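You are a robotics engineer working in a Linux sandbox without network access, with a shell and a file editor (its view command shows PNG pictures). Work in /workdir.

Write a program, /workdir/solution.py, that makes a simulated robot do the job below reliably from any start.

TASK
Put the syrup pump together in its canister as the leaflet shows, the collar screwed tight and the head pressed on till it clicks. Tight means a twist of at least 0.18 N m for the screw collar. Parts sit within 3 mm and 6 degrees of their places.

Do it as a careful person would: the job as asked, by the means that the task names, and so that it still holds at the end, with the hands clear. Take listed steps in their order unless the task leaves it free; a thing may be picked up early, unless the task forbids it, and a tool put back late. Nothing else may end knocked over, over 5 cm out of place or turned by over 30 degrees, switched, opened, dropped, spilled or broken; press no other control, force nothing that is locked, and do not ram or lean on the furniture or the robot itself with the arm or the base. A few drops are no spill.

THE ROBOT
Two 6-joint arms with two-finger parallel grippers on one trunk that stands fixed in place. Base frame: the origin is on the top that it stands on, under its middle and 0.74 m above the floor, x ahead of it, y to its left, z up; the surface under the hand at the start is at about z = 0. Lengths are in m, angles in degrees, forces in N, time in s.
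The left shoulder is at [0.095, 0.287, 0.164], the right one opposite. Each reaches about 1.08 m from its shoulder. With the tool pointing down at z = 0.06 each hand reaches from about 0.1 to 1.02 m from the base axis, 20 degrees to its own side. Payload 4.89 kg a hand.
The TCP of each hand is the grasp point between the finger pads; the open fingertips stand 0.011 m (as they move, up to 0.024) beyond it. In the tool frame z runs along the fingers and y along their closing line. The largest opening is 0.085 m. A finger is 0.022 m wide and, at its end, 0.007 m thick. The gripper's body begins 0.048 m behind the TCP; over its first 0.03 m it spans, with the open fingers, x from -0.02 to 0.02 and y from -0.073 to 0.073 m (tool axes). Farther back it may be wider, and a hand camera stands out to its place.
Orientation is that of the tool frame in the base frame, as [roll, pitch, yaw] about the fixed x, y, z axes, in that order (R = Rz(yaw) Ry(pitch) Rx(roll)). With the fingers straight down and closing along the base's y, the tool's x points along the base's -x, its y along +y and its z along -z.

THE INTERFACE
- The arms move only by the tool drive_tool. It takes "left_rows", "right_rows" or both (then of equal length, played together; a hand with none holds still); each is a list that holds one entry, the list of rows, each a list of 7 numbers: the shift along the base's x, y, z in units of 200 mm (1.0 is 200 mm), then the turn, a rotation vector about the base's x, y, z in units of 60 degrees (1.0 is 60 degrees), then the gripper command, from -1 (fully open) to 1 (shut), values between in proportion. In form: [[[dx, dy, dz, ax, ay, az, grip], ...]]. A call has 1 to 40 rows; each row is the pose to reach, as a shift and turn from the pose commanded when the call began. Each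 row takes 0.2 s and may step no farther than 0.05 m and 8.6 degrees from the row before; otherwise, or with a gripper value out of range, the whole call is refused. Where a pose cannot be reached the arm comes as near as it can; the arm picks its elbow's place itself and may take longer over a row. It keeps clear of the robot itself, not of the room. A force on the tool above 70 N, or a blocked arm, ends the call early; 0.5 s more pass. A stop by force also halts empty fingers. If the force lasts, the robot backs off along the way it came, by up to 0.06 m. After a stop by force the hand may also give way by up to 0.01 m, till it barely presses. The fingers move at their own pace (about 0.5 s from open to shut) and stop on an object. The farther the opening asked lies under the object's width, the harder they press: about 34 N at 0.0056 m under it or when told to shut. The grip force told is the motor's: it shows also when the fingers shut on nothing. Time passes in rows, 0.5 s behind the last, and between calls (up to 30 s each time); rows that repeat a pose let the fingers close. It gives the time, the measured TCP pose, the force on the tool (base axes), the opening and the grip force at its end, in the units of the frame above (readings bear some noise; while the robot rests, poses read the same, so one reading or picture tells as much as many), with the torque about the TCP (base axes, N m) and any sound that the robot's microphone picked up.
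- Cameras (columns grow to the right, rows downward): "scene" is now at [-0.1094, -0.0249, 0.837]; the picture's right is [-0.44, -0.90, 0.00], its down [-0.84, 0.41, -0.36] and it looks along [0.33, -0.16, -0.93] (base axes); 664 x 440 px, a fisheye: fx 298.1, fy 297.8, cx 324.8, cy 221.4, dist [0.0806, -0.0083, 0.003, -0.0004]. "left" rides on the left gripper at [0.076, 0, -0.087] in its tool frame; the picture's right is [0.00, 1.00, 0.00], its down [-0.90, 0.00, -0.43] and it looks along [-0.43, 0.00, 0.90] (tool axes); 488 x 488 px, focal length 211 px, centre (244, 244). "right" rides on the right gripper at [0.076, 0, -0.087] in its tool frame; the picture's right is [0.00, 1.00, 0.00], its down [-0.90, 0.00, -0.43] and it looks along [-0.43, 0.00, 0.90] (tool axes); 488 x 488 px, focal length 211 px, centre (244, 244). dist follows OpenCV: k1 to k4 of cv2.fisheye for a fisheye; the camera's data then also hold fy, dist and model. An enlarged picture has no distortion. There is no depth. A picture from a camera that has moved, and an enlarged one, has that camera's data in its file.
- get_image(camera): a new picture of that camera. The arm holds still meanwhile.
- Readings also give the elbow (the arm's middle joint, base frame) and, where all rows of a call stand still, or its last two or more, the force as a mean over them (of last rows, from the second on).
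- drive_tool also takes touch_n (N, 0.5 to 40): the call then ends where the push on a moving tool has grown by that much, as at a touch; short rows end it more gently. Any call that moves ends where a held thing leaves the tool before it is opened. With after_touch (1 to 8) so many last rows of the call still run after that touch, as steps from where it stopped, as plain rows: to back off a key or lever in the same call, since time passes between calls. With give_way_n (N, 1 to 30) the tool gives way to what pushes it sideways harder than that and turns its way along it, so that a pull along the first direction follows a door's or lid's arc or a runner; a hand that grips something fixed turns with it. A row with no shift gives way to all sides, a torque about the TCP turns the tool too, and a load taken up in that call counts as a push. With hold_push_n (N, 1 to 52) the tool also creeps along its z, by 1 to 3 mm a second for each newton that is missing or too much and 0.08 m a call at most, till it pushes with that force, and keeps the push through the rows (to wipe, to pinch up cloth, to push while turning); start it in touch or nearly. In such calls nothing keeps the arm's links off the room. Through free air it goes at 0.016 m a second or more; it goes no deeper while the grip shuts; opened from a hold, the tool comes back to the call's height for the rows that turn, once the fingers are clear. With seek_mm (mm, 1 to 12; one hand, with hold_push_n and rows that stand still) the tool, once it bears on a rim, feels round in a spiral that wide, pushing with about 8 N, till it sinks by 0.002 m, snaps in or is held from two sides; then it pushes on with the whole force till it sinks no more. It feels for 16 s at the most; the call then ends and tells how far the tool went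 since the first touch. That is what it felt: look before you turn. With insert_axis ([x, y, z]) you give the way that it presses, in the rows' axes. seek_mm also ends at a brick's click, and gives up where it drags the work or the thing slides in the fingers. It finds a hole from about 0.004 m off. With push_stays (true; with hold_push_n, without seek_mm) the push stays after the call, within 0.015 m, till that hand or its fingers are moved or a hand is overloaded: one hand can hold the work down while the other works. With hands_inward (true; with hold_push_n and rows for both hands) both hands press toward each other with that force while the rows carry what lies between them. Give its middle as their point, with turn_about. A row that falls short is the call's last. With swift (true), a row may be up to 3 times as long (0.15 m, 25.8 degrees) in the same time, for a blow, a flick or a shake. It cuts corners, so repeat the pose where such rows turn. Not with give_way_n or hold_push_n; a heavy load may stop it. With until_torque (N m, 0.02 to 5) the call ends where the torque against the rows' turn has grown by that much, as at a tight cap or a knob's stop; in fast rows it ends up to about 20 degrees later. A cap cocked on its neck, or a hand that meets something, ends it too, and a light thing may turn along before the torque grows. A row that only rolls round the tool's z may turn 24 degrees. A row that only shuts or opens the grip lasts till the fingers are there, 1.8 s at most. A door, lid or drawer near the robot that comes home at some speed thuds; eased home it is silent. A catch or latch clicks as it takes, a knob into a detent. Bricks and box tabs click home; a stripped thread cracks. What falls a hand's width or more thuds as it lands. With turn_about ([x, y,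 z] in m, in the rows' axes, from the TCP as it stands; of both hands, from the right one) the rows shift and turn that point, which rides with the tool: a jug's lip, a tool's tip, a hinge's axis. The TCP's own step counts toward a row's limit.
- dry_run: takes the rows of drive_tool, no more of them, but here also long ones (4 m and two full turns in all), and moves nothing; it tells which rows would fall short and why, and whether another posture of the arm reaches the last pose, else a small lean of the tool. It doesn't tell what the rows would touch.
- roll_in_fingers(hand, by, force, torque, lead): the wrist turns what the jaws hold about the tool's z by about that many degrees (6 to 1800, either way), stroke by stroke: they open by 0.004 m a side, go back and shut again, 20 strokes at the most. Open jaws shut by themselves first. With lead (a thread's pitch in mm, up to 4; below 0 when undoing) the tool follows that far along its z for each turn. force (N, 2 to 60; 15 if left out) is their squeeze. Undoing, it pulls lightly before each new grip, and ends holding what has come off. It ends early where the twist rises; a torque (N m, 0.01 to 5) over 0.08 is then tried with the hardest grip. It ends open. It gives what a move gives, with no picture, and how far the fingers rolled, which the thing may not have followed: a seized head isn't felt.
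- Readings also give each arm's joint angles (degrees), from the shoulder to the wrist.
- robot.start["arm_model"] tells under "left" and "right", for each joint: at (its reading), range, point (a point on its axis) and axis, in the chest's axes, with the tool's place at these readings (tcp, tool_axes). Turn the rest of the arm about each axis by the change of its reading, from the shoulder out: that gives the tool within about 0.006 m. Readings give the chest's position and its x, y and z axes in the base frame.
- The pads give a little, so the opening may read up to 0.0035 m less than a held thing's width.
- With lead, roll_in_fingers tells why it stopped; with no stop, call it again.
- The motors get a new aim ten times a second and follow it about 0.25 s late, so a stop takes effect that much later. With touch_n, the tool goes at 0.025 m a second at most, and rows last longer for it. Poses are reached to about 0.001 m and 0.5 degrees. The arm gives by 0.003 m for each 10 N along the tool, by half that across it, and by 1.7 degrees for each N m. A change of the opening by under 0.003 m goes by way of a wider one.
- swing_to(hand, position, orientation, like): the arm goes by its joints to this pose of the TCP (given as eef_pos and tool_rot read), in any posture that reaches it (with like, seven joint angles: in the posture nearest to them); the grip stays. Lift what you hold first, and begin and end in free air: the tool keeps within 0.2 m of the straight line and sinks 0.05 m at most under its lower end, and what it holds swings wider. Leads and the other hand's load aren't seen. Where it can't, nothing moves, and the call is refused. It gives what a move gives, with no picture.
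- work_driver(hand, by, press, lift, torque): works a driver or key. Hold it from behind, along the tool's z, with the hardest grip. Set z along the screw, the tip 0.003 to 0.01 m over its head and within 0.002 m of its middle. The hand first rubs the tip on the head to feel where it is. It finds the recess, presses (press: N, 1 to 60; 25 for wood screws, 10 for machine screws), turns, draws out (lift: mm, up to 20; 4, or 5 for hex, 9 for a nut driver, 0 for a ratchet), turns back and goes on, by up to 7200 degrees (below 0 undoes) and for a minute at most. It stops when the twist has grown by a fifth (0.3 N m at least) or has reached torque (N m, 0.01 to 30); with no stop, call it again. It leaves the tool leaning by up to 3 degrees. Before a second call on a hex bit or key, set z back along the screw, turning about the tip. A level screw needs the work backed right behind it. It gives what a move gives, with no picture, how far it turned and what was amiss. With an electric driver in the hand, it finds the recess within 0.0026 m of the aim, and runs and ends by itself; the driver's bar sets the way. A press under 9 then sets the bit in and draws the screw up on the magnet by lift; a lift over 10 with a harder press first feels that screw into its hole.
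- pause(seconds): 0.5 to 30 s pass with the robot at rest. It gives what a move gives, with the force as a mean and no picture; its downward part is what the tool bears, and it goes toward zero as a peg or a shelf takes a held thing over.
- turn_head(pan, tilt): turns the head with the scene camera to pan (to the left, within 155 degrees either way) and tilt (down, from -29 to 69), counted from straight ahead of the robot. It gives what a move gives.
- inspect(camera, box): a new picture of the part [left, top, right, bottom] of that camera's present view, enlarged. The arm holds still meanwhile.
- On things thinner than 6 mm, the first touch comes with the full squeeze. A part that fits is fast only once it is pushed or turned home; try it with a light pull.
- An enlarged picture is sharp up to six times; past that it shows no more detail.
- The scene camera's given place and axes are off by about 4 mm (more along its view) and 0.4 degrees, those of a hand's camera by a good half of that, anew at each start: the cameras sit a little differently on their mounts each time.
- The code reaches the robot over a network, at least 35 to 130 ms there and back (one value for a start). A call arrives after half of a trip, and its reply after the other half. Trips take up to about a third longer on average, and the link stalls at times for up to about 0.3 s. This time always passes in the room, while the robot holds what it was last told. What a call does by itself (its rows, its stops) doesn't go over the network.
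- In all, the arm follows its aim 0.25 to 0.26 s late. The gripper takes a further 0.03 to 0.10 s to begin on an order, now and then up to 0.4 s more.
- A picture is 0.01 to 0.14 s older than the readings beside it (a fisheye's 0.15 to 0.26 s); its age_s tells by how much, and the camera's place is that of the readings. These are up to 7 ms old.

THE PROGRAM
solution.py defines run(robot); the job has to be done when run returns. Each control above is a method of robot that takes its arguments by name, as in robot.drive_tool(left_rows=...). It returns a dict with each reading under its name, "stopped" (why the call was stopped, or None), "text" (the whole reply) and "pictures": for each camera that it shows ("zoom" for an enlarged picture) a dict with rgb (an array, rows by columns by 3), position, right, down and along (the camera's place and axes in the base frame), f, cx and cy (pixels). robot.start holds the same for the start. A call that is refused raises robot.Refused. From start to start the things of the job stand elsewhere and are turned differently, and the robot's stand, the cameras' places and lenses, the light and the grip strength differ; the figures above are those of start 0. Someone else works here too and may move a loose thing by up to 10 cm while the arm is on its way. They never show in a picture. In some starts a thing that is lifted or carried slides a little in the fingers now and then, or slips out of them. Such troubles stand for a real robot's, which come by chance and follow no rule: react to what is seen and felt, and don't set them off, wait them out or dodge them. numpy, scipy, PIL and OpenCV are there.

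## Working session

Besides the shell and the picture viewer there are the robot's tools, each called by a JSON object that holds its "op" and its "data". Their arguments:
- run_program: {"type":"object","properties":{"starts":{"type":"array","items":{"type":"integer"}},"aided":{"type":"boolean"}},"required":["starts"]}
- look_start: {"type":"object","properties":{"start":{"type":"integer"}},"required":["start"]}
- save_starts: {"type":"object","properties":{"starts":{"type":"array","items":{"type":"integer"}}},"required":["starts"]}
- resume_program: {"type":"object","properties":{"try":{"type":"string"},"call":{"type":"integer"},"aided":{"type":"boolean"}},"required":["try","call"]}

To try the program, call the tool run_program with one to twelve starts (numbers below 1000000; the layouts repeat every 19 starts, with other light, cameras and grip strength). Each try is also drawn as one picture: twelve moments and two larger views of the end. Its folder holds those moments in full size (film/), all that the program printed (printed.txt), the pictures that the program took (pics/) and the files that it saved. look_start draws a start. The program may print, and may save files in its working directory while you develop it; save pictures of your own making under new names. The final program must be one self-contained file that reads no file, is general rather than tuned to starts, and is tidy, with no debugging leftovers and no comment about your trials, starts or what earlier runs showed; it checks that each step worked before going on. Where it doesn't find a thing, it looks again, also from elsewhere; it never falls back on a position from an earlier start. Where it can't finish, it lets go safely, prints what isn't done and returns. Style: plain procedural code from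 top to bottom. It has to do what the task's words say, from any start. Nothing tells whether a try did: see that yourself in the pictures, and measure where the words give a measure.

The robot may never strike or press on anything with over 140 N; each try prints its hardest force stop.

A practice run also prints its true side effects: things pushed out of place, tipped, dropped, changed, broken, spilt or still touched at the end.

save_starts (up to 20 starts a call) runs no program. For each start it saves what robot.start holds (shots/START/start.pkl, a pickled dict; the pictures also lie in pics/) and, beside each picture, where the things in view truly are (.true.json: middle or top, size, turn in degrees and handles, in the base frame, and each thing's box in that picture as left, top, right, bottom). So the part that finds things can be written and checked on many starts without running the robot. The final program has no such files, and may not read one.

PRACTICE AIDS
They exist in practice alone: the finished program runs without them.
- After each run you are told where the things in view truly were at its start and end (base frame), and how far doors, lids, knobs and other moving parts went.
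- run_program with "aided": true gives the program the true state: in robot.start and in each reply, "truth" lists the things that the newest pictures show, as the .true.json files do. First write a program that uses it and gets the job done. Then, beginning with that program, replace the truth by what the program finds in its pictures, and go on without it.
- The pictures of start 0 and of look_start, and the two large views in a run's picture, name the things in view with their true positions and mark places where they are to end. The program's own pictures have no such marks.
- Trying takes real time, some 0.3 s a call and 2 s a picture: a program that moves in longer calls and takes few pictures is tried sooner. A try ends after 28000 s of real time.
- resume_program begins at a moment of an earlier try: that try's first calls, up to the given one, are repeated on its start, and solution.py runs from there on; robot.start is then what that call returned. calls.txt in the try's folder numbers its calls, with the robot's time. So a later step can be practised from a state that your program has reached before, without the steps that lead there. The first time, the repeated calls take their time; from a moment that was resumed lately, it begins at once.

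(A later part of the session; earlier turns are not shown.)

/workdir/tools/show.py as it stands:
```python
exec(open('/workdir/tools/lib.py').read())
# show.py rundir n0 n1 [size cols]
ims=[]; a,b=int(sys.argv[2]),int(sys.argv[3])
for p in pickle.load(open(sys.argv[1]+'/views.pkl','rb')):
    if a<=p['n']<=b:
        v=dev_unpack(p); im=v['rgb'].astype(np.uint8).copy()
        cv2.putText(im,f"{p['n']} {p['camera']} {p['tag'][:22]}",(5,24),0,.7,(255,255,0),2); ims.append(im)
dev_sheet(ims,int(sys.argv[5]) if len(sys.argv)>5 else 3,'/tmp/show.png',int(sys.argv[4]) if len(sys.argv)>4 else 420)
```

```bash
cd /workdir; cat src/a_base.py src/c_shapes.py src/e_move.py
```

```text
"""Puts the syrup pump together in its canister: barrel, ball, spring, plunger, collar, ring, head."""

from functools import lru_cache
from itertools import product
from types import SimpleNamespace

import cv2
import numpy as np
from scipy.sparse.csgraph import dijkstra
from scipy.spatial.distance import cdist
from scipy.spatial.transform import Rotation

UP = np.array([0.0, 0.0, 1.0])
SIDE = {"left": 1.0, "right": -1.0}
OTHER = {"left": "right", "right": "left"}
POINT_DOWN = np.diag([-1.0, 1.0, -1.0])


# ---------------------------------------------------------------- poses (4 x 4 matrices)

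def unit(v):
    v = np.asarray(v, float)
    return v / np.maximum(np.linalg.norm(v, axis=-1, keepdims=True), 1e-12)


def turn(axis, degrees):
    return Rotation.from_rotvec(unit(axis) * np.radians(degrees)[..., None]).as_matrix()


def turn_onto(a, b):
    return Rotation.align_vectors([unit(b)], [unit(a)])[0].as_matrix()


def pose(rotation=np.eye(3), position=(0, 0, 0)):
    out = np.zeros(np.broadcast_shapes(np.shape(rotation)[:-2], np.shape(position)[:-1]) + (4, 4))
    out[..., :3, :3], out[..., :3, 3], out[..., 3, 3] = rotation, position, 1
    return out


def shifted(place, shift):
    return pose(position=shift) @ place


def backed(tool, distance):
    """A tool pose drawn back along its fingers."""
    return tool @ pose(position=-np.multiply.outer(distance, UP))


def apply(place, points):
    shift = place[:3, 3] if place.ndim == 2 else place[:, None, :3, 3]
    return np.asarray(points) @ np.swapaxes(place[..., :3, :3], -1, -2) + shift


def rotation_between(a, b):
    """The rotation vector, in degrees about the base axes, that turns pose a into pose b."""
    return Rotation.from_matrix(b[..., :3, :3] @ np.swapaxes(a[..., :3, :3], -1, -2)).as_rotvec(degrees=True)


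def angle_between(a, b):
    return np.degrees(np.arccos(np.clip((unit(a) * unit(b)).sum(-1), -1, 1)))


def across(axis):
    """Two unit vectors square to the axis and to each other."""
    first = unit(np.cross(axis, UP if abs(axis[2]) < 0.9 else [1.0, 0, 0]))
    return first, np.cross(axis, first)


# ---------------------------------------------------------------- the things of the job
# Each stands on its own origin with z up. The canister's label and the head's spout face along x.

NO_RODS, NO_BOXES = np.zeros((0, 9)), np.zeros((0, 5, 3))
TABLE, BALL_RADIUS, BOARD_TOP = -0.001, 0.007, 0.008
TEE = np.array([-0.04, -0.06, 0.02])


def post(x, y, top, radius, bore=0):
    return np.array([[x, y, 1000 * BOARD_TOP, x, y, top, radius, radius, bore]]) / 1000


def pipe(radius, *points):
    return np.array([[*a, *b, radius, radius, 0] for a, b in zip(points, points[1:])]) / 1000


RODS = {
    "canister": lathe((0, 12, 69.5, 69.5, 0), (12, 112, 55, 55, 0), (112, 126.6, 55, 21.3, 0), (126.6, 143, 21.3, 21.3, 16.65)),
    "barrel": lathe((0, 2, 3.3, 5, 0), (2, 38, 5, 5, 0), (38, 50, 5, 14.5, 0), (50, 115, 14.5, 14.5, 0),
                    (115, 118, 20.5, 20.5, 0), (118, 130, 14.5, 14.5, 12.4)),
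    "ball": lathe((0, 4, 3, 7, 0), (4, 10, 7, 7, 0), (10, 14, 7, 3, 0)),
    "spring": lathe((0, 42, 10, 10, 8)),
    "plunger": lathe((0, 2, 9.4, 11, 0), (2, 14, 11, 11, 0), (14, 74.7, 6, 6, 0), (74.7, 76, 6, 4.6, 0)),
    "collar": lathe((0, 19, 26.7, 26.7, 23.1), (19, 33, 26.7, 19, 6.7)),
    "ring": lathe((0, 14, 13, 13, 7.5)),
    "head": np.vstack([lathe((0, 12.3, 10.9, 10.9, 7.1), (12.3, 25.3, 16, 17.8, 0), (25.3, 29, 17.8, 14.4, 0)),
                       pipe(4.3, (15, 0, 20.3), (64, 0, 18), (69, 0, 12.2), (71.5, 0, 6))]),
    "tube board": np.vstack([post(60, -50, 83, 19, 15), post(60, 40, 20, 15, 11.6), post(-40, 30, 22, 5.5),
                             post(-40, -60, 22, 9)]),
    "pin board": np.vstack([post(30, -40, 20, 10), post(30, -40, 34, 5)]),
    "leaflet": NO_RODS,
}
PLATE = box([0, 0, BOARD_TOP / 2], [0.12, 0.11, BOARD_TOP / 2])
BOXES = {
    "tube board": PLATE,
    "pin board": np.vstack([PLATE, box([-0.021, -0.04, 0.019], [0.003, 0.01, 0.011])]),
    "leaflet": np.vstack([box([-0.024, 0, 0.133], [0.153, 0.21, 0.002], turn([0, 1, 0], -60)),
                          box([0.074, 0, 0.133], [0.135, 0.21, 0.002], turn([0, 1, 0], 80)),
                          box([0.02, 0, 0.06], [0.05, 0.21, 0.06])]),
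}
# The leaflet's order, with the height of each part's foot in the finished pump.
SEAT = {"canister": 0.0, "barrel": 0.028, "ball": 0.078, "spring": 0.092, "plunger": 0.134, "collar": 0.1295,
        "ring": 0.162, "head": 0.198}
PARTS = list(SEAT)[1:]


def height_of(name):
    return RODS[name][:, [2, 5]].max(initial=0)


def middle_of(name, place):
    return apply(place, [0, 0, height_of(name) / 2])


def pump_top(cell):
    """The part that stands highest in the pump so far, and the middle of its top."""
    name = max(cell.built, key=lambda part: SEAT[part] + height_of(part))
    return name, apply(cell.places[name], height_of(name) * UP)


def seat_of(cell, name):
    return shifted(cell.places["canister"], SEAT[name] * UP)


def solids(places, but=()):
    """The rods and boxes of the things at these places."""
    names = [name for name in places if name not in but]
    return (np.vstack([MAST] + [placed_rods(places[name], RODS[name]) for name in names]),
            np.vstack([NO_BOXES] + [placed_boxes(places[name], BOXES[name]) for name in names if name in BOXES]))


def load_spheres(name, place):
    spheres = []
    for rod in placed_rods(place, RODS[name]):
        count = int(np.linalg.norm(rod[3:6] - rod[:3]) / 0.012) + 1
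        spheres += [[*(rod[:3] + (rod[3:6] - rod[:3]) * (k + 0.5) / count), max(rod[6:8])] for k in range(count)]
    return np.array(spheres)


def load_rims(name):
    """Points round the rims of a thing."""
    angles = np.radians(np.arange(0, 360, 15))[:, None]
    rims = []
    for rod in RODS[name]:
        u, v = across(unit(rod[3:6] - rod[:3]))
        rims += [centre + radius * (np.cos(angles) * u + np.sin(angles) * v) for centre, radius in ((rod[:3], rod[6]), (rod[3:6], rod[7]))]
    return np.vstack(rims)


# ---------------------------------------------------------------- moving

FULL_OPENING = 0.085
JOINT_WEIGHT = np.array([1.5, 1.5, 1.2, 0.8, 0.8, 0.5])
SELF_MARGIN = 0.01
PARKED = {hand: pose(POINT_DOWN, [0.42, 0.55 * side, 0.42]) for hand, side in SIDE.items()}


def call(cell, control, **arguments):
    """Use a control of the robot, keep its readings and notice a part that has left the fingers."""
    try:
        reply = getattr(cell.robot, control)(**arguments)
    except cell.robot.Refused as refusal:
        raise RuntimeError(f"{control} was refused: {refusal}") from refusal
    cell.readings.update(reply)
    for hand in list(cell.held):
        told = f"({hand} hand): the held thing left" in (reply["stopped"] or "")
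        if told or cell.readings[hand + "_width"] < cell.held_width[hand] - 0.005:
            raise RuntimeError(f"the {cell.held.pop(hand)[0]} slipped out of the fingers")
    return reply


def tool_pose(cell, hand):
    rotation = Rotation.from_euler("xyz", cell.readings[hand + "_tool_rot"], degrees=True).as_matrix()
    return pose(rotation, cell.readings[hand + "_eef_pos"])


def joints_now(cell, hand):
    return np.delete(cell.readings[hand + "_joint angles"], 2)


def opening_now(cell, hand):
    return round(cell.readings[hand + "_width"], 3)


def hand_and_load(cell, hand):
    spheres = hand_spheres(opening_now(cell, hand))
    return np.vstack([spheres, load_spheres(*cell.held[hand])]) if hand in cell.held else spheres


def body_spheres(hand, joints, at_hand):
    poses, links = arm_chain(hand, joints)
    return np.concatenate(links + [carried_spheres(poses, at_hand)], axis=1)[0]


def room_gap(cell, spheres, but=()):
    """The least gap to the table, the things on it and whatever lies behind the leaflet, for each row of spheres."""
    rods, boxes = solids(cell.places, but)
    points = spheres[..., :3].reshape(-1, 3)
    gaps = np.min([rod_distance(points, rods), box_distance(points, boxes), points[:, 2], cell.far - points[:, 0]], axis=0)
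    return (gaps.reshape(spheres.shape[:2]) - spheres[..., 3]).min(1)


def arm_gap(cell, hand, joints, at_hand, other=None):
    """The least gap of the arm's links to the room, and of the arm and its hand to the rest of the robot."""
    if np.isnan(joints).any():
        return -1.0
    poses, links = arm_chain(hand, joints)
    ends = carried_spheres(poses, at_hand)
    gap = room_gap(cell, np.concatenate(links[2:], axis=1)).min() + SELF_MARGIN
    for k, end in enumerate(ends):
        trunk, forearm = np.vstack([link[k] for link in links[:3]]), links[4][k]
        wrist = np.vstack([link[k] for link in links[5:]])
        gap = min(gap, sphere_gap(np.vstack([wrist, end]), trunk), sphere_gap(end, forearm))
        if other is not None:
            gap = min(gap, sphere_gap(np.vstack([trunk, links[3][k], forearm, wrist, end]), other))
    return gap - SELF_MARGIN


def other_arm(cell, hand):
    return body_spheres(OTHER[hand], joints_now(cell, OTHER[hand]), hand_and_load(cell, OTHER[hand]))


def parked_arm(hand):
    return body_spheres(hand, joints_for(hand, PARKED[hand]), hand_spheres(FULL_OPENING))


def near_pump(cell, spheres):
    """Whether a sphere is where the pump might stand if someone has moved it."""
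    if "canister" not in cell.places:
        return False
    away, radii = spheres[..., :3] - pump_top(cell)[1], spheres[..., 3]
    return ((np.linalg.norm(away[..., :2], axis=-1) - radii < 0.16) & (away[..., 2] - radii < 0.01)).any()


def free_gap(cell, hand, joints, at_hand, other):
    """The least gap of the arm and its hand to anything; near the pump it counts as narrow."""
    gap = arm_gap(cell, hand, joints, at_hand, other)
    if gap < 0:
        return gap
    spheres = carried_spheres(arm_chain(hand, joints)[0], at_hand)
    return min(gap, room_gap(cell, spheres).min(), 0.017 if near_pump(cell, spheres) else 1)


def find_route(cell, hand, goal):
    """Joint waypoints to the goal through free air: the shortest way in a small, lazily checked road map."""
    at_hand, other = hand_and_load(cell, hand), other_arm(cell, hand)
    ends = np.clip([joints_now(cell, hand), goal], JOINT_LOW + 0.01, JOINT_HIGH - 0.01)
    random = np.random.default_rng(0)
    raised = [joints_for(hand, shifted(arm_chain(hand, ends)[0], lift * UP)) for lift in (0.05, 0.12, 0.22)]
    between = ends[0] + random.uniform(0, 1, (70, 1)) * (ends[1] - ends[0])
    between += random.normal([0, -10, -15, -25, 0, 0], [20, 15, 20, 25, 20, 30], between.shape)
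    nodes = np.vstack([ends, *raised, np.clip(between, JOINT_LOW, JOINT_HIGH)])
    gaps = np.array([free_gap(cell, hand, node, at_hand, other) for node in nodes])
    keep = (gaps > 0.02) | (np.arange(len(nodes)) < 2)
    nodes, gaps = nodes[keep], gaps[keep]
    cost, checked = cdist(nodes * JOINT_WEIGHT, nodes * JOINT_WEIGHT) + 15, set()
    for _ in range(250):
        lengths, before = dijkstra(cost, indices=1, return_predecessors=True)
        if np.isinf(lengths[0]):
            break
        route = [0]
        while route[-1] != 1:
            route.append(before[route[-1]])
        for a, b in sorted(set(zip(route, route[1:])) - checked):
            steps = np.linspace(nodes[a], nodes[b], int(np.linalg.norm((nodes[b] - nodes[a]) * JOINT_WEIGHT) / 3) + 2)
            same_posture = np.abs(joints_for(hand, arm_chain(hand, steps)[0]) - steps)[1:].max() < 1
            if not same_posture or free_gap(cell, hand, steps, at_hand, other) < min(0.022, gaps[a], gaps[b]) - 0.002:
                cost[a, b] = cost[b, a] = np.inf
                break
            checked.add((a, b))
        else:
            return nodes[route]
    raise RuntimeError(f"no free way for the {hand} arm")


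def drive(cell, hand, poses, **options):
    """One call of drive_tool through these poses; the grip stays as last asked."""
    start, poses = tool_pose(cell, hand), np.reshape(poses, (-1, 4, 4))
    rows = np.column_stack([(poses[:, :3, 3] - start[:3, 3]) / 0.2, rotation_between(start, poses) / 60,
                            np.full(len(poses), 1 - 2 * cell.asked[hand] / FULL_OPENING)])
    reply = call(cell, "drive_tool", **{hand + "_rows": [rows.tolist()]}, **options)
    if "out of reach" in reply["text"]:
        raise RuntimeError(f"the {hand} arm fell short of a pose")
    return reply


def set_opening(cell, hand, opening):
    cell.asked[hand] = float(np.clip(opening, 0, FULL_OPENING))
    drive(cell, hand, tool_pose(cell, hand))
    return cell.readings[hand + "_width"]


def eased(count):
    """Shares of a way in about this many steps, with a gentle start and end."""
    steps = np.concatenate([[0.3, 0.7], np.ones(max(int(np.ceil(count)) - 2, 0)), [0.7, 0.3]])
    return np.cumsum(steps) / steps.sum()


def straight_poses(start, goal, shares):
    turns = Rotation.from_rotvec(np.outer(shares, rotation_between(start, goal)), degrees=True).as_matrix()
    return pose(turns @ start[:3, :3], start[:3, 3] + np.outer(shares, goal[:3, 3] - start[:3, 3]))


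def glide(cell, hand, goal, step=0.02, **options):
    start = tool_pose(cell, hand)
    count = max(np.linalg.norm(goal[:3, 3] - start[:3, 3]) / step, np.linalg.norm(rotation_between(start, goal)) / 5)
    return drive(cell, hand, straight_poses(start, goal, eased(min(count, 38))), **options)


def settle(cell, hand, goal, point=(0, 0, 0), within=0.0004):
    """Nudge the tool until this point of its frame is where the goal puts it."""
    for _ in range(6):
        now = tool_pose(cell, hand)
        error = apply(goal, point) - apply(now, point)
        if np.linalg.norm(error * [1, 1, 0.5]) < within:
            break
        drive(cell, hand, shifted(now, 0.8 * error))


def travel(cell, hand, goal):
    """Go to a tool pose by a planned way."""
    joints = joints_for(hand, goal)[0]
    if np.isnan(joints).any():
        raise RuntimeError(f"a pose is out of the {hand} arm's reach")
    route = find_route(cell, hand, joints)
    fine = np.vstack([np.linspace(a, b, 60) for a, b in zip(route, route[1:])])
    poses = arm_chain(hand, fine)[0]
    rows = np.max([np.linalg.norm(np.diff(poses[:, :3, 3], axis=0), axis=1) / 0.035,
                   np.linalg.norm(rotation_between(poses[:-1], poses[1:]), axis=1) / 6,
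                   np.abs(np.diff(fine, axis=0)).max(1) / 8], axis=0)
    rows = np.concatenate([[0], np.cumsum(rows)])
    at = eased(rows[-1]) * rows[-1]
    poses = arm_chain(hand, np.column_stack([np.interp(at, rows, column) for column in fine.T]))[0]
    for part in np.array_split(poses, -(-len(poses) // 24)):
        stopped = drive(cell, hand, part)["stopped"]
        if stopped:
            cell.bumps += 1
            raise RuntimeError(f"the {hand} arm was stopped on its way: {stopped}")
```

```bash
cd /workdir; cat src/f_see.py src/dev_hooks.py src/dev_drop3.py src/dev_resume.py tools/mk.sh tools/rep.sh tools/sub.py; cat /tmp/r2.py
```

```text
# ---------------------------------------------------------------- pictures

def camera_pose(picture):
    axes = Rotation.from_matrix(np.column_stack([picture["right"], picture["down"], picture["along"]]))
    return pose(axes.as_matrix(), picture["position"])


def robot_solids(cell, hands, camera):
    """The rods and boxes of these arms that may stand before a camera."""
    rods, boxes = [], []
    for hand in hands:
        rods += [[*link[0, 0, :3], *link[0, -1], link[0, 0, 3], 0] for link in arm_chain(hand, joints_now(cell, hand))[1]]
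        own = hand_boxes(opening_now(cell, hand))
        boxes.append(placed_boxes(tool_pose(cell, hand), np.delete(own, 2, axis=0) if hand == camera else own))
    rods = np.array(rods)
    caps = unit(rods[:, 3:6] - rods[:, :3]) * rods[:, 6:7] * 0.8
    rods[:, :6] += np.hstack([-caps, caps])
    return rods, np.vstack(boxes)


def all_but(cell, *names):
    """The solids of all other things, the held ones too."""
    carried = {name: tool_pose(cell, hand) @ in_hand for hand, (name, in_hand) in cell.held.items()}
    return solids({**cell.places, **carried}, names)


def balanced(rgb, gains):
    return np.where(rgb > 252, rgb, np.clip(rgb * gains + 0.5, 0, 255)).astype(np.uint8)


def make_view(cell, camera, picture, depth):
    """A picture with its colours and camera pose corrected, and what of the robot may stand in it."""
    given = camera_pose(picture)
    return {"camera": camera, "given": given, "eye": given @ cell.mount_error[camera], "f": picture["f"],
            "centre": np.array([picture["cx"], picture["cy"]]) - 0.5, "rgb": balanced(picture["rgb"], cell.gains.get(camera, 1)),
            "robot": robot_solids(cell, SIDE, camera), "pixels per mm": picture["f"] / depth / 1000}


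def eye_pose(cell, hand, tool):
    return tool @ cell.mount[hand] @ cell.mount_error[hand]


def look(cell, hand, point, size):
    """An enlarged picture of that hand's camera, about this wide at the point."""
    lens = cell.robot.start["pictures"][hand]
    local = apply(np.linalg.inv(eye_pose(cell, hand, tool_pose(cell, hand))), point)
    depth, full = max(local[2], 0.02), min(lens["rgb"].shape[:2])
    side = int(np.clip(lens["f"] * size * np.linalg.norm(local) / depth ** 2, full / 6 + 1, full))
    corner = np.clip([lens["cx"], lens["cy"]] + lens["f"] * local[:2] / depth - side / 2, 0, full - side).astype(int)
    reply = call(cell, "inspect", camera=hand, box=[*corner.tolist(), *(corner + side).tolist()])
    return make_view(cell, hand, reply["pictures"]["zoom"], depth)


def joined(tiles, axis):
    """Tiles put side by side, their exposures matched at the seams."""
    gains = [1.0]
    for a, b in zip(tiles, tiles[1:]):
        gains.append(gains[-1] * np.median((a.take(-1, axis) + 1.0) / (b.take(0, axis) + 1.0)))
    return np.concatenate([cv2.convertScaleAbs(tile, alpha=gain / np.mean(gains)) for tile, gain in zip(tiles, gains)], axis)


def look_wide(cell, hand):
    """All that a hand's camera sees past its fingers, joined from six enlarged pictures."""
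    side = cell.robot.start["pictures"][hand]["rgb"].shape[1] // 3
    tiles = [[call(cell, "inspect", camera=hand, box=[x, y, x + side, y + side])["pictures"]["zoom"]
              for y in (0, side)] for x in (0, side, 2 * side)]
    rgb = joined([joined([tile["rgb"] for tile in column], 0) for column in tiles], 1)
    return make_view(cell, hand, {**tiles[0][0], "rgb": rgb}, tiles[0][0]["position"][2])


def project(view, points):
    local = (np.asarray(points) - view["eye"][:3, 3]) @ view["eye"][:3, :3]
    return view["centre"] + view["f"] * local[..., :2] / np.maximum(local[..., 2:], 1e-6)


def sample(image, pixels):
    flat = np.clip(pixels, -9999, 9999).reshape(len(pixels), -1, 2).astype(np.float32)
    out = cv2.remap(image, flat, None, cv2.INTER_LINEAR, borderMode=cv2.BORDER_REPLICATE)
    return out.reshape(pixels.shape[:-1] + image.shape[2:]).astype(np.float32)


def blurred(image, blur):
    return cv2.GaussianBlur(image.astype(np.float32), (0, 0), blur)


def shows(view, points, others, grow=0.001):
    """Which points lie in the picture with neither the robot nor the other solids before them."""
    pixels, eye = project(view, points), view["eye"][:3, 3]
    shown = ((pixels > 3) & (pixels < np.array(view["rgb"].shape[1::-1]) - 4)).all(-1)
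    for (rods, boxes), margin in ((view["robot"], grow), (others, -0.001)):
        shown[shown] = ~(rods_hide(points[shown], eye, rods, margin) | boxes_hide(points[shown], eye, boxes, margin))
    return shown


def pixel_size(view, point):
    return max((point - view["eye"][:3, 3]) @ view["eye"][:3, 2], 0.02) / view["f"]


def vantages(cell, hand, point, distances, leans):
    """Reachable tool poses whose camera looks at the point along the tool's z, nearest first, with their joints."""
    grid = np.meshgrid(distances, leans, np.arange(0, 360, 20), np.arange(0, 360, 30), indexing="ij")
    distance, lean, bearing, roll = [values.ravel() for values in grid]
    rotation = turn(UP, bearing) @ turn([0, 1, 0], lean) @ turn(UP, roll) @ POINT_DOWN
    poses = pose(rotation, point - distance[:, None] * rotation[:, :, 2] - rotation @ cell.mount[hand][:3, 3])
    joints = joints_for(hand, poses)
    cost = np.linalg.norm((joints - joints_now(cell, hand)) * JOINT_WEIGHT, axis=1)
    cost += 1500 * np.abs(distance - distances[0]) + 3 * np.abs(lean - leans[0])
    order = np.argsort(cost)[:np.isfinite(cost).sum()]
    return poses[order], joints[order]


def go_to_see(cell, hand, points, distances, leans, but=(), suits=None, other=None):
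    """Bring a hand's camera to where it has a free sight of the points; tells whether there is such a place."""
    points = np.atleast_2d(points)
    rods, boxes = map(np.vstack, zip(solids(cell.places, but), robot_solids(cell, [OTHER[hand]], hand)))
    at_hand = hand_and_load(cell, hand)
    other = other_arm(cell, hand) if other is None else np.vstack([other, other_arm(cell, hand)])
    choices = [one for one in zip(*vantages(cell, hand, points.mean(0), distances, leans)) if not suits or suits(one[0])]
    for most, least in ((2, 1), (1, 0.7), (0.7, 0.3)):
        for goal, joints in choices:
            eye = eye_pose(cell, hand, goal)[:3, 3]
            seen = 1 - np.mean(rods_hide(points, eye, rods) | boxes_hide(points, eye, boxes))
            if most > seen >= least and free_gap(cell, hand, joints, at_hand, other) > 0.025:
                travel(cell, hand, goal)
                return True
    return False

import sys as _sys, resource as _res, traceback as _tb
_L = open("log.txt", "w"); _S = {"cell": None, "n": 0, "truth": {}}
def _log(*a):
    c = _S["cell"]; print(f"{_S['n']:4d} {c.readings['time'] if c else 0:5.0f}", *a, file=_L, flush=True)
def _callers(k=2):
    f = _sys._getframe(k); out = []
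    while f:
        if f.f_code.co_name[0] not in "_<" and f.f_code.co_name not in ("persist", "run", "picture_of", "call", "drive", "glide"): out.append(f.f_code.co_name)
        f = f.f_back
    return out
def _hook(name):
    def _deco(g):
        f = globals()[name]; globals()[name] = lambda *a, **k: g(f, *a, **k)
    return _deco
def _err(name, p):
    if p is None: return "None"
    t = _S["truth"].get(name); c = apply(p, [.029 * (name == "head"), 0, height_of(name) / 2])
    s = f"at {c * 1000} tilt {angle_between(p[:3, 2], UP):.1f}"
    if t: s += f" err {(c - t['centre']) * 1000} ttilt {t['tilt']}"
    if t and name in ("head", "canister"): s += f" dyaw {(np.degrees(np.arctan2(p[1, 0], p[0, 0])) - t['yaw'] + 270) % 360 - 180:.1f}"
    return s
@_hook("call")
def _(f, cell, control, **k):
    _S["cell"] = cell; _S["n"] += 1; cell.readings.pop("truth", None)
    try: r = f(cell, control, **k)
    finally:
        R = cell.readings
        for t in R.get("truth", []): _S["truth"][t["name"].split()[-1] if "board" not in t["name"] else "tube board" if t["centre"][2] > .03 else "pin board"] = t
        extra = [l for l in R["text"].split("\n") if l and not l.startswith(("left_", "right_", "left joints", "right joints", "chest", "head pan", "time", "stops so far"))]
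        if extra and control != "inspect": _log("  !", _callers()[:1], [e[:150] for e in extra])
    if control == "roll_in_fingers": _log("    rolled", R[k["hand"] + "_eef_pos"], R[k["hand"] + "_ft_torque"])
    if _callers()[0] == "press": h = [x for x in SIDE if x + "_rows" in k][0]; _log("    press", R[h + "_eef_pos"], R[h + "_force"])
    return r
def _keep(cell, v):
    v["tag"] = "/".join(_callers(3)[:3]); p = dev_pack(v)
    p.update(n=_S["n"], gains=dict(cell.gains), places=dict(cell.places), held=dict(cell.held), built=list(cell.built), tools={h: tool_pose(cell, h) for h in SIDE}, truth=dict(_S["truth"])); DEV["views"].append(p); return v
@_hook("look")
def _(f, cell, *a): return _keep(cell, f(cell, *a))
@_hook("look_wide")
def _(f, cell, *a): return _keep(cell, f(cell, *a))
for _n in ("find_at", "find_between"):
    @_hook(_n)
    def _(f, cell, name, *a):
        r = f(cell, name, *a); _log("   ", f.__name__, _callers()[:1], name, f"{r[1]:.2f}", _err(name, r[0])); return r
@_hook("fit")
def _(f, name, *a):
    r = f(name, *a)
    if _callers()[0] not in ("home_in", "measure_load"): _log("    fit", _callers()[:2], name, f"{r[1]:.2f}", _err(name, r[0]), f"moved {(r[0] - a[0])[:3, 3] * 1000}")
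    return r
@_hook("home_in")
def _(f, name, *a):
    r = f(name, *a)
    if _callers()[0] == "look_at_pump": _log("    home_in", name, f"{r[1]:.2f}", _err(name, r[0]))
    return r
@_hook("measure_load")
def _(f, cell, hand, *a):
    r = f(cell, hand, *a); n, ih = cell.held[hand]; _log("    load", _callers()[:1], n, len(r), _err(n, tool_pose(cell, hand) @ ih)); return r
@_hook("fit_mount")
def _(f, *a):
    r = f(*a); _log("    mount", r[0][:3, 3] * 1000, _err("canister", r[1]), np.array(r[2]) * 100); return r
@_hook("set_opening")
def _(f, cell, hand, o):
    r = f(cell, hand, o)
    if o == 0: _log("    shut", r, cell.readings[hand + "_gripper_force"], cell.readings[hand + "_force"])
    return r
@_hook("plan_pick")
def _(f, *a):
    r = f(*a); _log("    plan", r and (r[0], r[2].tilt, round(float(r[2].cost), 1))); return r
@_hook("lower_in")
def _(f, cell, hand):
    r = f(cell, hand); _log("    lowered", r, (tool_pose(cell, hand) @ cell.held[hand][1])[:3, 3] * 1000, cell.readings[hand + "_force"]); return r
@_hook("ring_brightness")
def _(f, *a):
    r = f(*a); _log(f"    rings {a[2]} median {np.median(r):.0f} ridge {np.median((np.maximum.accumulate(r) / r).max(0)):.2f}"); return r
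@_hook("find_label")
def _(f, cell):
    f(cell); _log("    label", _err("canister", cell.places["canister"]))
for _n in "survey calibrate build_in pick_up put_in tighten_collar press_head look_at_pump take_stock hand_over put_down clear_hands go_to_see in_barrel nudge".split():
    @_hook(_n)
    def _(f, *a, **k):
        if f.__name__ != "go_to_see": _log(f.__name__, *[x for x in a if isinstance(x, str)])
        try: r = f(*a, **k)
        except RuntimeError as e:
            if not hasattr(e, "seen"): e.seen = 1; _log("  TROUBLE", e, [x.name for x in _tb.extract_tb(e.__traceback__) if x.name[0] not in "_<"])
            raise
        if r is False: _log("   ", f.__name__, "False", _callers()[:2])
        return r
@_hook("run")
def _(f, robot):
    t0 = _time.time()
    try: f(robot)
    finally:
        pickle.dump(DEV["views"], open("views.pkl", "wb")); _log("END real", round(_time.time() - t0), "cpu", round(_time.process_time()), "MB", _res.getrusage(0).ru_maxrss // 1000)

import os as _os
_RNG = np.random.default_rng(list(_os.urandom(4)))
_TODROP = {str(n): str(_RNG.choice(["rise", "travel", "travel"])) for n in [*_RNG.choice(["ball", "barrel", "spring", "plunger", "collar", "ring", "head"], 4, replace=False)]}
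@_hook("drive")
def _(f, cell, hand, poses, **k):
    c = _callers()
    if hand in cell.held and cell.held[hand][0] in _TODROP and c[1] in ("put_in", "pick_up") and c[0] == _TODROP[cell.held[hand][0]]:
        name = cell.held[hand][0]; del _TODROP[name]
        n = int(_RNG.integers(1, max(len(poses) - 2, 2))); start = tool_pose(cell, hand); poses = poses[:n + 2]
        rows = np.column_stack([(poses[:, :3, 3] - start[:3, 3]) / 0.2, rotation_between(start, poses) / 60, np.ones(len(poses))])
        rows[n:, 6] = 1 - 2 * (cell.held_width[hand] + .008) / FULL_OPENING
        _log("  TESTDROP", name, poses[n - 1, :3, 3] * 1000, "step", (poses[n, :3, 3] - poses[n - 1, :3, 3]) * 1000)
        call(cell, "drive_tool", **{hand + "_rows": [rows.tolist()]})
        return f(cell, hand, tool_pose(cell, hand))
    return f(cell, hand, poses, **k)


class _Robot:
    def __init__(self, robot): self._r = robot; self.start = dict(robot.start); self.start["pictures"] = {h: robot.get_image(camera=h)["pictures"][h] for h in SIDE}
    def __getattr__(self, k): return getattr(self._r, k)
def dev_cell(robot, run, n):
    robot = _Robot(robot); V = [p for p in pickle.load(open(f"/workdir/runs/{run}/views.pkl", "rb")) if p["n"] <= n]; p = V[-1]
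    cell = SimpleNamespace(robot=robot, readings=dict(robot.start), places=p["places"], bumps=0, far=p["places"]["leaflet"][0, 3] + .08, built=p["built"],
                           handled=set(list(SEAT)[:len(p["built"]) + 1]), fastened={"collar"} & set(p["built"]), missed_grips=[], ruled_out={n: [] for n in MATERIAL}, held={}, mount={}, gains=p.get("gains", {}),
                           held_width={h: robot.start[h + "_width"] for h in SIDE}, asked={h: robot.start[h + "_width"] for h in SIDE},
                           mount_error={q["camera"]: np.linalg.inv(q["given"]) @ q["eye"] for q in V})
    for h in SIDE:
        cell.mount[h] = np.linalg.inv(tool_pose(cell, h)) @ camera_pose(robot.start["pictures"][h]); cell.asked[h] = min(cell.asked[h], FULL_OPENING)
        if robot.start[h + "_gripper_force"] > 5:
            cell.asked[h] = 0
            if robot.start[h + "_width"] > .004 and h in p["held"]: cell.held[h] = p["held"][h]
    _S["cell"] = cell; _S["n"] = n + 2
    return cell
def run(robot):
    try: dev_main(robot)
    finally: pickle.dump(DEV["views"], open("views.pkl", "wb")); _log("END")
cd /workdir; cat src/[a-z]_*.py src/dev_tools.py src/dev_hooks.py "$@" > solution.py; python3 -m py_compile solution.py
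# rep.sh NNN : short report of a batch
for d in /workdir/runs/$1_*; do echo "== $d $(grep END $d/log.txt)"; grep -E "ome_in head" $d/log.txt | tail -1 | cut -c1-140; grep -E "leant|thud|False|crack" $d/log.txt | cut -c1-170 | head -4; grep -B${2:-1} "TROUBLE" $d/log.txt | cut -c1-170 | head -9; done
def sub(fn,a,b):
    fn='/workdir/src/'+fn+('' if fn.endswith('.py') else '.py'); s=open(fn).read(); assert s.count(a)==1,(fn,a,s.count(a)); open(fn,'w').write(s.replace(a,b))
def tr(cell, tag):
    call(cell, "get_image", camera="right"); T = _S["truth"]; print(tag, *[(n[:3], T[n]["centre"], T[n]["tilt"], T[n]["yaw"]) for n in ("plunger", "head")])
def dev_main(robot):
    cell = dev_cell(robot, "038_start55", 665)
    tr(cell, "held")
    hand = "right"
    cell.held.pop(hand); set_opening(cell, hand, .052); tr(cell, "opened")
    call(cell, "pause", seconds=5); tr(cell, "5 s")
    glide(cell, hand, backed(tool_pose(cell, hand), STANDOFF), 0.008); tr(cell, "back")
    for k in range(2):
        rise(cell, hand, .25)
        cell.places["head"] = look_at_pump(cell, hand, "head"); print(off_seat(cell, "head")); tr(cell, "looked")
        hand, place, grip = plan_pick(cell, "head", [hand])
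        take_hold(cell, hand, "head", place, grip); tr(cell, "gripped")
        glide(cell, hand, seat_of(cell, "head") @ np.linalg.inv(cell.held[hand][1]), 0.001); tr(cell, "straight"); print(cell.readings[hand + "_force"])
        cell.places["head"] = let_go(cell, hand); tr(cell, "let go")
        call(cell, "pause", seconds=20); tr(cell, "20 s")
```

```bash
cd /workdir; grep -n "" runs/038_start47/log.txt | sed -n 1,140p | cut -c1-200
```

```text
1:   2     5 survey
2:  32    25     find_between ['survey'] leaflet 0.58 at [ 640.  -134.3   -0.1] tilt 0.0 err [   9.    -3.3 -133.1] ttilt 0
3:  32    25     find_between ['survey'] canister 0.48 at [380.1 -51.4  73.2] tilt 0.0 err [ 2.1 -0.4  1.2] ttilt 0 dyaw -45.0
4:  32    25 calibrate right
5:  44    59     mount [-1.1  1.8  0. ] at [379.3 -50.9  70.5] tilt 0.0 err [ 1.3  0.1 -1.5] ttilt 0 dyaw -45.0 [68.2 71.5 69.3 71.1 79.7]
6:  44    59 calibrate left
7:  56    92     mount [ 2.6 -3.2 -1.6] at [378.6 -51.8  70.8] tilt 0.0 err [ 0.6 -0.8 -1.2] ttilt 0 dyaw -45.0 [45.6 69.8 74.4 71.1 71.1]
8:  56    92 survey
9:  85   111     find_at ['survey'] leaflet 0.49 at [ 636.4 -132.7    1.3] tilt 0.0 err [   5.4   -1.7 -131.7] ttilt 0
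10:  85   111     find_at ['survey'] canister 0.45 at [379.  -51.5  71.1] tilt 0.0 err [ 1.  -0.5 -0.9] ttilt 0 dyaw -45.0
11:  85   111     find_between ['survey'] tube board 0.57 at [357.9 207.2  39.9] tilt 0.0 err [ 1.9 -0.8 -2.1] ttilt 0
12:  85   111     find_between ['survey'] pin board 0.64 at [ 341.5 -411.2   15. ] tilt 0.0 err [ 0.5 -0.2 -2. ] ttilt 0
13:  85   111     find_between ['survey'] head 0.73 at [ 388.1 -534.1   18.1] tilt 12.6 err [ 0.1 -0.1  0.1] ttilt 12 dyaw -1.1
14:  85   111     find_between ['survey'] plunger 0.57 at [334.7 187.5  45.5] tilt 0.1 err [ 1.7 -0.5 -0.5] ttilt 0
15:  85   111     find_between ['survey'] ring 0.60 at [ 431.5 -413.5   16.4] tilt 0.9 err [-0.5  0.5  1.4] ttilt 0
16:  85   111     find_between ['survey'] barrel 0.51 at [251.6 261.6  22.4] tilt 85.6 err [ 2.6 -0.4 -0.6] ttilt 85
17:  85   111     find_between ['survey'] collar 0.47 at [ 339.5 -219.3   16.5] tilt 0.2 err [ 0.5 -0.3 -0.5] ttilt 0
18:  85   111     find_between ['survey'] spring 0.42 at [237.9  32.5  19.5] tilt 0.1 err [ 0.9  0.5 -1.5] ttilt 0
19:  85   111     find_between ['survey'] ball 0.46 at [318.5 146.5  26. ] tilt 0.0 err [ 0.5 -0.5 -1. ] ttilt 0
20:  85   111 build_in barrel
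21:  85   111 pick_up barrel
22:  85   111     plan ('left', -75, 2.5)
23:  90   150     find_at ['locate'] barrel 0.70 at [249.3 261.8  22.7] tilt 85.4 err [ 0.3 -0.2 -0.3] ttilt 85
24:  90   150     find_between ['locate'] barrel 0.70 at [249.3 261.8  22.7] tilt 85.4 err [ 0.3 -0.2 -0.3] ttilt 85
25:  91   150     plan ('left', -75, 2.5)
26:  94   156     find_at ['take_hold'] barrel 0.66 at [248.8 261.6  22.3] tilt 85.2 err [-0.2 -0.4 -0.7] ttilt 85
27:  97   163     shut 0.0289 34.7 [0.6, 0.9, -0.4]
28:  99   167 put_in
29:  99   167   TESTDROP barrel [368.7 196.9 223.7] step [ 16.  -19.2   7.9]
30: 100   169   ! ['travel'] ['heard: thud']
31: 101   170   TROUBLE the barrel slipped out of the fingers ['put_in', 'travel', 'drive', 'call']
32: 101   170 take_stock
33: 104   174 survey
34: 133   192     find_at ['survey'] leaflet 0.51 at [ 636.1 -133.3    1.9] tilt 0.0 err [   5.1   -2.3 -131.1] ttilt 0
35: 133   192     find_at ['survey'] canister 0.44 at [378.7 -51.5  71.5] tilt 0.0 err [ 0.7 -0.5 -0.5] ttilt 0 dyaw -45.0
36: 133   192     find_at ['survey'] tube board 0.60 at [357.4 207.   40.3] tilt 0.0 err [ 1.4 -1.  -1.7] ttilt 0
37: 133   192     find_at ['survey'] pin board 0.69 at [ 341.7 -411.2   15.1] tilt 0.0 err [ 0.7 -0.2 -1.9] ttilt 0
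38: 133   192     find_at ['survey'] head 0.74 at [ 388.2 -534.5   17.5] tilt 12.6 err [ 0.2 -0.5 -0.5] ttilt 12 dyaw -0.8
39: 133   192     find_at ['survey'] plunger 0.02 at [333.5 199.3  44.8] tilt 0.1 err [-30.5  55.3  27.8] ttilt 95
40: 133   192     find_at ['survey'] ring 0.57 at [ 431.8 -413.6   16. ] tilt 0.4 err [-0.2  0.4  1. ] ttilt 0
41: 133   192     find_at ['survey'] collar 0.42 at [ 339.6 -219.1   16.8] tilt 1.6 err [ 0.6 -0.1 -0.2] ttilt 0
42: 133   192     find_at ['survey'] spring 0.47 at [237.4  32.7  21.7] tilt 0.1 err [0.4 0.7 0.7] ttilt 0
43: 133   192     find_between ['find_at'] ball 0.39 at [319.  146.5  26. ] tilt 0.0 err [ 1.  -0.5 -1. ] ttilt 0
44: 133   192     find_at ['survey'] ball 0.39 at [319.  146.5  26. ] tilt 0.0 err [ 1.  -0.5 -1. ] ttilt 0
45: 133   192     find_between ['survey'] plunger 0.66 at [365.  143.   16.8] tilt 94.6 err [ 1.  -1.  -0.2] ttilt 95
46: 133   192     find_between ['survey'] barrel 0.61 at [379.4 213.2  23.6] tilt 85.6 err [ 1.4 -1.8  0.6] ttilt 85
47: 133   192 look_at_pump right barrel
48: 139   216     fit ['check_canister', 'look_at_pump'] canister 0.79 at [378.6 -50.9  70.7] tilt 0.0 err [ 0.6  0.1 -1.3] ttilt 0 dyaw -45.0 moved [0.1 0.9 0.2]
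49: 139   216     home_in barrel 0.13 at [381.1 -58.1  88. ] tilt 5.9 err [   3.1 -273.1   65. ] ttilt 85
50: 139   216     home_in barrel 0.16 at [378.1 -51.5  90.6] tilt 3.6 err [   0.1 -266.5   67.6] ttilt 85
51: 139   216 build_in barrel
52: 139   216 pick_up barrel
53: 139   216     plan ('left', -75, 8.5)
54: 144   231     find_at ['locate'] barrel 0.58 at [378.3 213.9  21.9] tilt 85.1 err [ 0.3 -1.1 -1.1] ttilt 85
55: 144   231     find_between ['locate'] barrel 0.58 at [378.3 213.9  21.9] tilt 85.1 err [ 0.3 -1.1 -1.1] ttilt 85
56: 145   231     plan ('left', -75, 4.5)
57: 148   237     find_at ['take_hold'] barrel 0.55 at [378.1 214.1  22.1] tilt 85.1 err [ 0.1 -0.9 -0.9] ttilt 85
58: 150   242     shut 0.0286 34.6 [-0.4, -0.4, 0.7]
59: 152   246 put_in
60: 152   246 hand_over left
61: 156   258     load ['hand_over'] barrel 2 at [400.5   0.4 361.2] tilt 45.3 err [ 0.5  0.4 -1.8] ttilt 45
62: 160   270     find_at ['take_hold'] barrel 0.28 at [405.6   0.1 365.7] tilt 50.3 err [5.6 0.1 2.7] ttilt 45
63: 160   270   TROUBLE the barrel is not where it was ['hand_over', 'take_hold']
64: 160   270 take_stock
65: 161   271 survey
66: 191   296     find_at ['survey'] leaflet 0.47 at [ 636.6 -132.2    0.7] tilt 0.0 err [   5.6   -1.2 -132.3] ttilt 0
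67: 191   296     find_at ['survey'] canister 0.43 at [379.  -51.7  71.3] tilt 0.0 err [ 1.  -0.7 -0.7] ttilt 0 dyaw -45.0
68: 191   296     find_at ['survey'] tube board 0.59 at [357.8 207.1  39.9] tilt 0.0 err [ 1.8 -0.9 -2.1] ttilt 0
69: 191   296     find_at ['survey'] pin board 0.63 at [ 341.5 -411.1   15.5] tilt 0.0 err [ 0.5 -0.1 -1.5] ttilt 0
70: 191   296     find_at ['survey'] head 0.72 at [ 388.1 -534.    18.9] tilt 12.7 err [0.1 0.  0.9] ttilt 12 dyaw -0.9
71: 191   296     find_at ['survey'] plunger 0.62 at [365.  143.5  15.1] tilt 93.7 err [ 1.  -0.5 -1.9] ttilt 95
72: 191   296     find_at ['survey'] ring 0.57 at [ 431.9 -414.    16.1] tilt 0.4 err [-0.1  0.   1.1] ttilt 0
73: 191   296     find_at ['survey'] collar 0.42 at [ 339.5 -219.3   16.9] tilt 1.0 err [ 0.5 -0.3 -0.1] ttilt 0
74: 191   296     find_at ['survey'] spring 0.40 at [237.7  32.6  19.7] tilt 0.1 err [ 0.7  0.6 -1.3] ttilt 0
75: 191   296     find_between ['find_at'] ball 0.40 at [318.5 146.5  26. ] tilt 0.0 err [ 0.5 -0.5 -1. ] ttilt 0
76: 191   296     find_at ['survey'] ball 0.40 at [318.5 146.5  26. ] tilt 0.0 err [ 0.5 -0.5 -1. ] ttilt 0
77: 191   296 build_in barrel
78: 191   296 put_in
79: 191   296 hand_over left
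80: 196   315     load ['hand_over'] barrel 2 at [399.9   0.8 357.2] tilt 45.6 err [ 0.9  0.8 -0.8] ttilt 46
81: 200   326     find_at ['take_hold'] barrel 0.34 at [400.   -0.8 357.5] tilt 45.6 err [ 1.   0.2 -0.5] ttilt 46
82: 212   339     shut 0.0282 34.9 [-1.5, 0.3, 1.0]
83: 220   357     fit ['check_canister', 'lower_in'] canister 0.74 at [379.  -51.6  70.9] tilt 0.0 err [ 1.  -0.6 -1.1] ttilt 0 dyaw -45.0 moved [ 0.3 -0.7  0.4]
84: 222   357     fit ['lower_in', 'put_in'] canister 0.68 at [378.7 -51.6  70.8] tilt 0.5 err [ 0.7 -0.6 -1.2] ttilt 0 dyaw -45.0 moved [ 0.3 -0.   0.3]
85: 224   357     load ['lower_in'] barrel 2 at [378.9 -51.6 238. ] tilt 0.4 err [-1.1 -0.6 -1. ] ttilt 0
86: 229   375   ! ['lower_in'] ["stopped in row 7 (right hand): the force on the tool changed by as much as was asked; the commanded pose now lies on the row's line, as far along as t"]
87: 230   388     lowered False [378.7 -50.9  35.1] [-3.4, 2.2, 1.9]
88: 236   400     fit ['check_canister', 'lower_in'] canister 0.70 at [379.2 -51.4  70.8] tilt 0.0 err [ 1.2 -0.4 -1.2] ttilt 0 dyaw -45.0 moved [0.3 0.2 0.3]
89: 238   400     fit ['lower_in', 'put_in'] canister 0.62 at [378.7 -51.7  70.6] tilt 0.5 err [ 0.7 -0.7 -1.4] ttilt 0 dyaw -45.0 moved [-0.  -0.3  0.2]
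90: 240   400     load ['lower_in'] barrel 2 at [377.1 -53.1 237. ] tilt 1.5 err [-0.9 -0.1 -1. ] ttilt 1
91: 247   417   ! ['lower_in'] ["stopped in row 32 (right hand): the force on the tool changed by as much as was asked; the commanded pose now lies on the row's line, as far along as "]
92: 248   426   ! ['lower_in'] ['the right tool went since the first touch: [-0.0004, 0.0008, -0.0547]']
93: 248   426     lowered False [377.  -51.1  35.3] [0.0, -0.1, 0.7]
94: 249   428 put_down right
95: 252   442   ! ['put_down'] ["stopped in row 23 (right hand): the force on the tool changed by as much as was asked; the commanded pose now lies on the row's line, as far along as "]
96: 254   445   TROUBLE the barrel did not go in ['put_in']
97: 254   445 take_stock
98: 256   448 survey
99: 286   472     find_at ['survey'] leaflet 0.53 at [ 637.6 -133.3    1.2] tilt 0.0 err [   6.6   -2.3 -131.8] ttilt 0
100: 286   472     find_at ['survey'] canister 0.43 at [379.5 -51.6  70.9] tilt 0.0 err [ 1.5 -0.6 -1.1] ttilt 0 dyaw -45.0
101: 286   472     find_at ['survey'] tube board 0.62 at [357.8 207.1  39.7] tilt 0.0 err [ 1.8 -0.9 -2.3] ttilt 0
102: 286   472     find_at ['survey'] pin board 0.66 at [ 341.8 -411.    15. ] tilt 0.0 err [ 0.8 -0.  -2. ] ttilt 0
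103: 286   472     find_at ['survey'] head 0.74 at [ 388.2 -534.3   18. ] tilt 12.9 err [ 0.2 -0.3  0. ] ttilt 12 dyaw -0.8
104: 286   472     find_at ['survey'] plunger 0.59 at [365.3 142.8  16.9] tilt 93.9 err [ 1.3 -1.2 -0.1] ttilt 95
105: 286   472     find_at ['survey'] ring 0.60 at [ 432.  -413.8   15.9] tilt 1.0 err [0.  0.2 0.9] ttilt 0
106: 286   472     find_at ['survey'] barrel 0.26 at [ 196.5 -136.6   64.2] tilt 0.7 err [ 0.5  0.4 -0.8] ttilt 0
107: 286   472     find_at ['survey'] collar 0.44 at [ 339.8 -219.2   16.2] tilt 0.6 err [ 0.8 -0.2 -0.8] ttilt 0
108: 286   472     find_at ['survey'] spring 0.41 at [237.7  32.6  21.6] tilt 0.1 err [0.7 0.6 0.6] ttilt 0
109: 286   472     find_between ['find_at'] ball 0.47 at [318.5 146.5  26. ] tilt 0.0 err [ 0.5 -0.5 -1. ] ttilt 0
110: 286   472     find_at ['survey'] ball 0.47 at [318.5 146.5  26. ] tilt 0.0 err [ 0.5 -0.5 -1. ] ttilt 0
111: 286   472     find_between ['survey'] barrel 0.00 None
112: 318   516     find_between ['survey'] barrel 0.21 at [280.5 604.6  30.7] tilt 113.8 err [ 84.5 741.6 -34.3] ttilt 0
113: 318   516 look_at_pump right barrel
114: 324   543     fit ['check_canister', 'look_at_pump'] canister 0.80 at [378.6 -50.9  70.9] tilt 0.0 err [ 0.6  0.1 -1.1] ttilt 0 dyaw -45.0 moved [-0.6  0.5  0.4]
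115: 324   543     home_in barrel 0.13 at [374.6 -54.9  82.5] tilt 8.1 err [178.6  82.1  17.5] ttilt 0
116: 324   543     home_in barrel 0.13 at [378.8 -49.1  87.9] tilt 1.8 err [182.8  87.9  22.9] ttilt 0
117: 324   543 build_in barrel
118: 324   543 pick_up barrel
119: 324   543     plan ('left', 90, 3.0)
120: 329   556     find_at ['locate'] barrel 0.08 at [285.2 603.7  31.1] tilt 132.0 err [ 89.2 740.7 -33.9] ttilt 0
121: 329   556     find_between ['locate'] barrel 0.22 at [227.1 567.9   8.1] tilt 104.4 err [ 31.1 704.9 -56.9] ttilt 0
122: 330   556     plan ('left', -60, 8.0)
123: 333   565     find_at ['take_hold'] barrel 0.17 at [219.4 573.9   9.3] tilt 123.5 err [ 23.4 710.9 -55.7] ttilt 0
124: 333   565   TROUBLE the barrel is not where it was ['pick_up', 'take_hold']
125: 333   565 take_stock
126: 335   570 survey
127: 364   590     find_at ['survey'] leaflet 0.54 at [ 636.3 -132.5    1.4] tilt 0.0 err [   5.3   -1.5 -131.6] ttilt 0
128: 364   590     find_at ['survey'] canister 0.44 at [379.3 -51.4  71.2] tilt 0.1 err [ 1.3 -0.4 -0.8] ttilt 0 dyaw -45.0
129: 364   590     find_at ['survey'] tube board 0.58 at [358.  207.5  40.1] tilt 0.0 err [ 2.  -0.5 -1.9] ttilt 0
130: 364   590     find_at ['survey'] pin board 0.70 at [ 341.7 -411.1   15. ] tilt 0.0 err [ 0.7 -0.1 -2. ] ttilt 0
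131: 364   590     find_at ['survey'] head 0.74 at [ 388.2 -534.5   17.6] tilt 12.7 err [ 0.2 -0.5 -0.4] ttilt 12 dyaw -0.9
132: 364   590     find_at ['survey'] plunger 0.62 at [365.2 144.3  14.6] tilt 94.8 err [ 1.2  0.3 -2.4] ttilt 95
133: 364   590     find_at ['survey'] ring 0.58 at [ 431.8 -413.7   16. ] tilt 0.4 err [-0.2  0.3  1. ] ttilt 0
134: 364   590     find_at ['survey'] barrel 0.19 at [223.  560.2   5.8] tilt 88.4 err [ 27.  697.2 -59.2] ttilt 0
135: 364   590     find_at ['survey'] collar 0.46 at [ 339.7 -219.1   16.2] tilt 0.9 err [ 0.7 -0.1 -0.8] ttilt 0
136: 364   590     find_at ['survey'] spring 0.47 at [238.1  33.4  21.3] tilt 0.1 err [1.1 1.4 0.3] ttilt 0
137: 364   590     find_between ['find_at'] ball 0.40 at [318.5 146.5  26. ] tilt 0.0 err [ 0.5 -0.5 -1. ] ttilt 0
138: 364   590     find_at ['survey'] ball 0.40 at [318.5 146.5  26. ] tilt 0.0 err [ 0.5 -0.5 -1. ] ttilt 0
139: 364   590     find_between ['survey'] barrel 0.00 None
140: 396   634     find_between ['survey'] barrel 0.00 None
```

```bash
cd /workdir; sed -n 222,252p runs/038_start47/calls.txt | cut -c1-420; python3 tools/show.py runs/038_start47 220 240 400 4
```

```text
222 357.2 s inspect
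223 357.5 s inspect
224 357.6 s inspect
225 361.6 s drive_tool
226 363.9 s drive_tool
227 371.5 s drive_tool
228 372.9 s drive_tool
229 374.9 s drive_tool
230 387.5 s drive_tool
231 389.9 s drive_tool
232 394.5 s drive_tool
233 396.1 s drive_tool
234 400.5 s drive_tool
235 400.6 s inspect
236 400.6 s inspect
237 400.9 s inspect
238 401.0 s inspect
239 401.3 s inspect
240 401.4 s inspect
241 405.1 s drive_tool
242 407.1 s drive_tool
243 408.1 s drive_tool
244 408.9 s drive_tool
245 409.6 s drive_tool
246 410.4 s drive_tool
247 417.3 s drive_tool
248 425.9 s drive_tool
249 428.3 s drive_tool
250 433.0 s drive_tool
251 436.3 s drive_tool
252 441.7 s drive_tool
```

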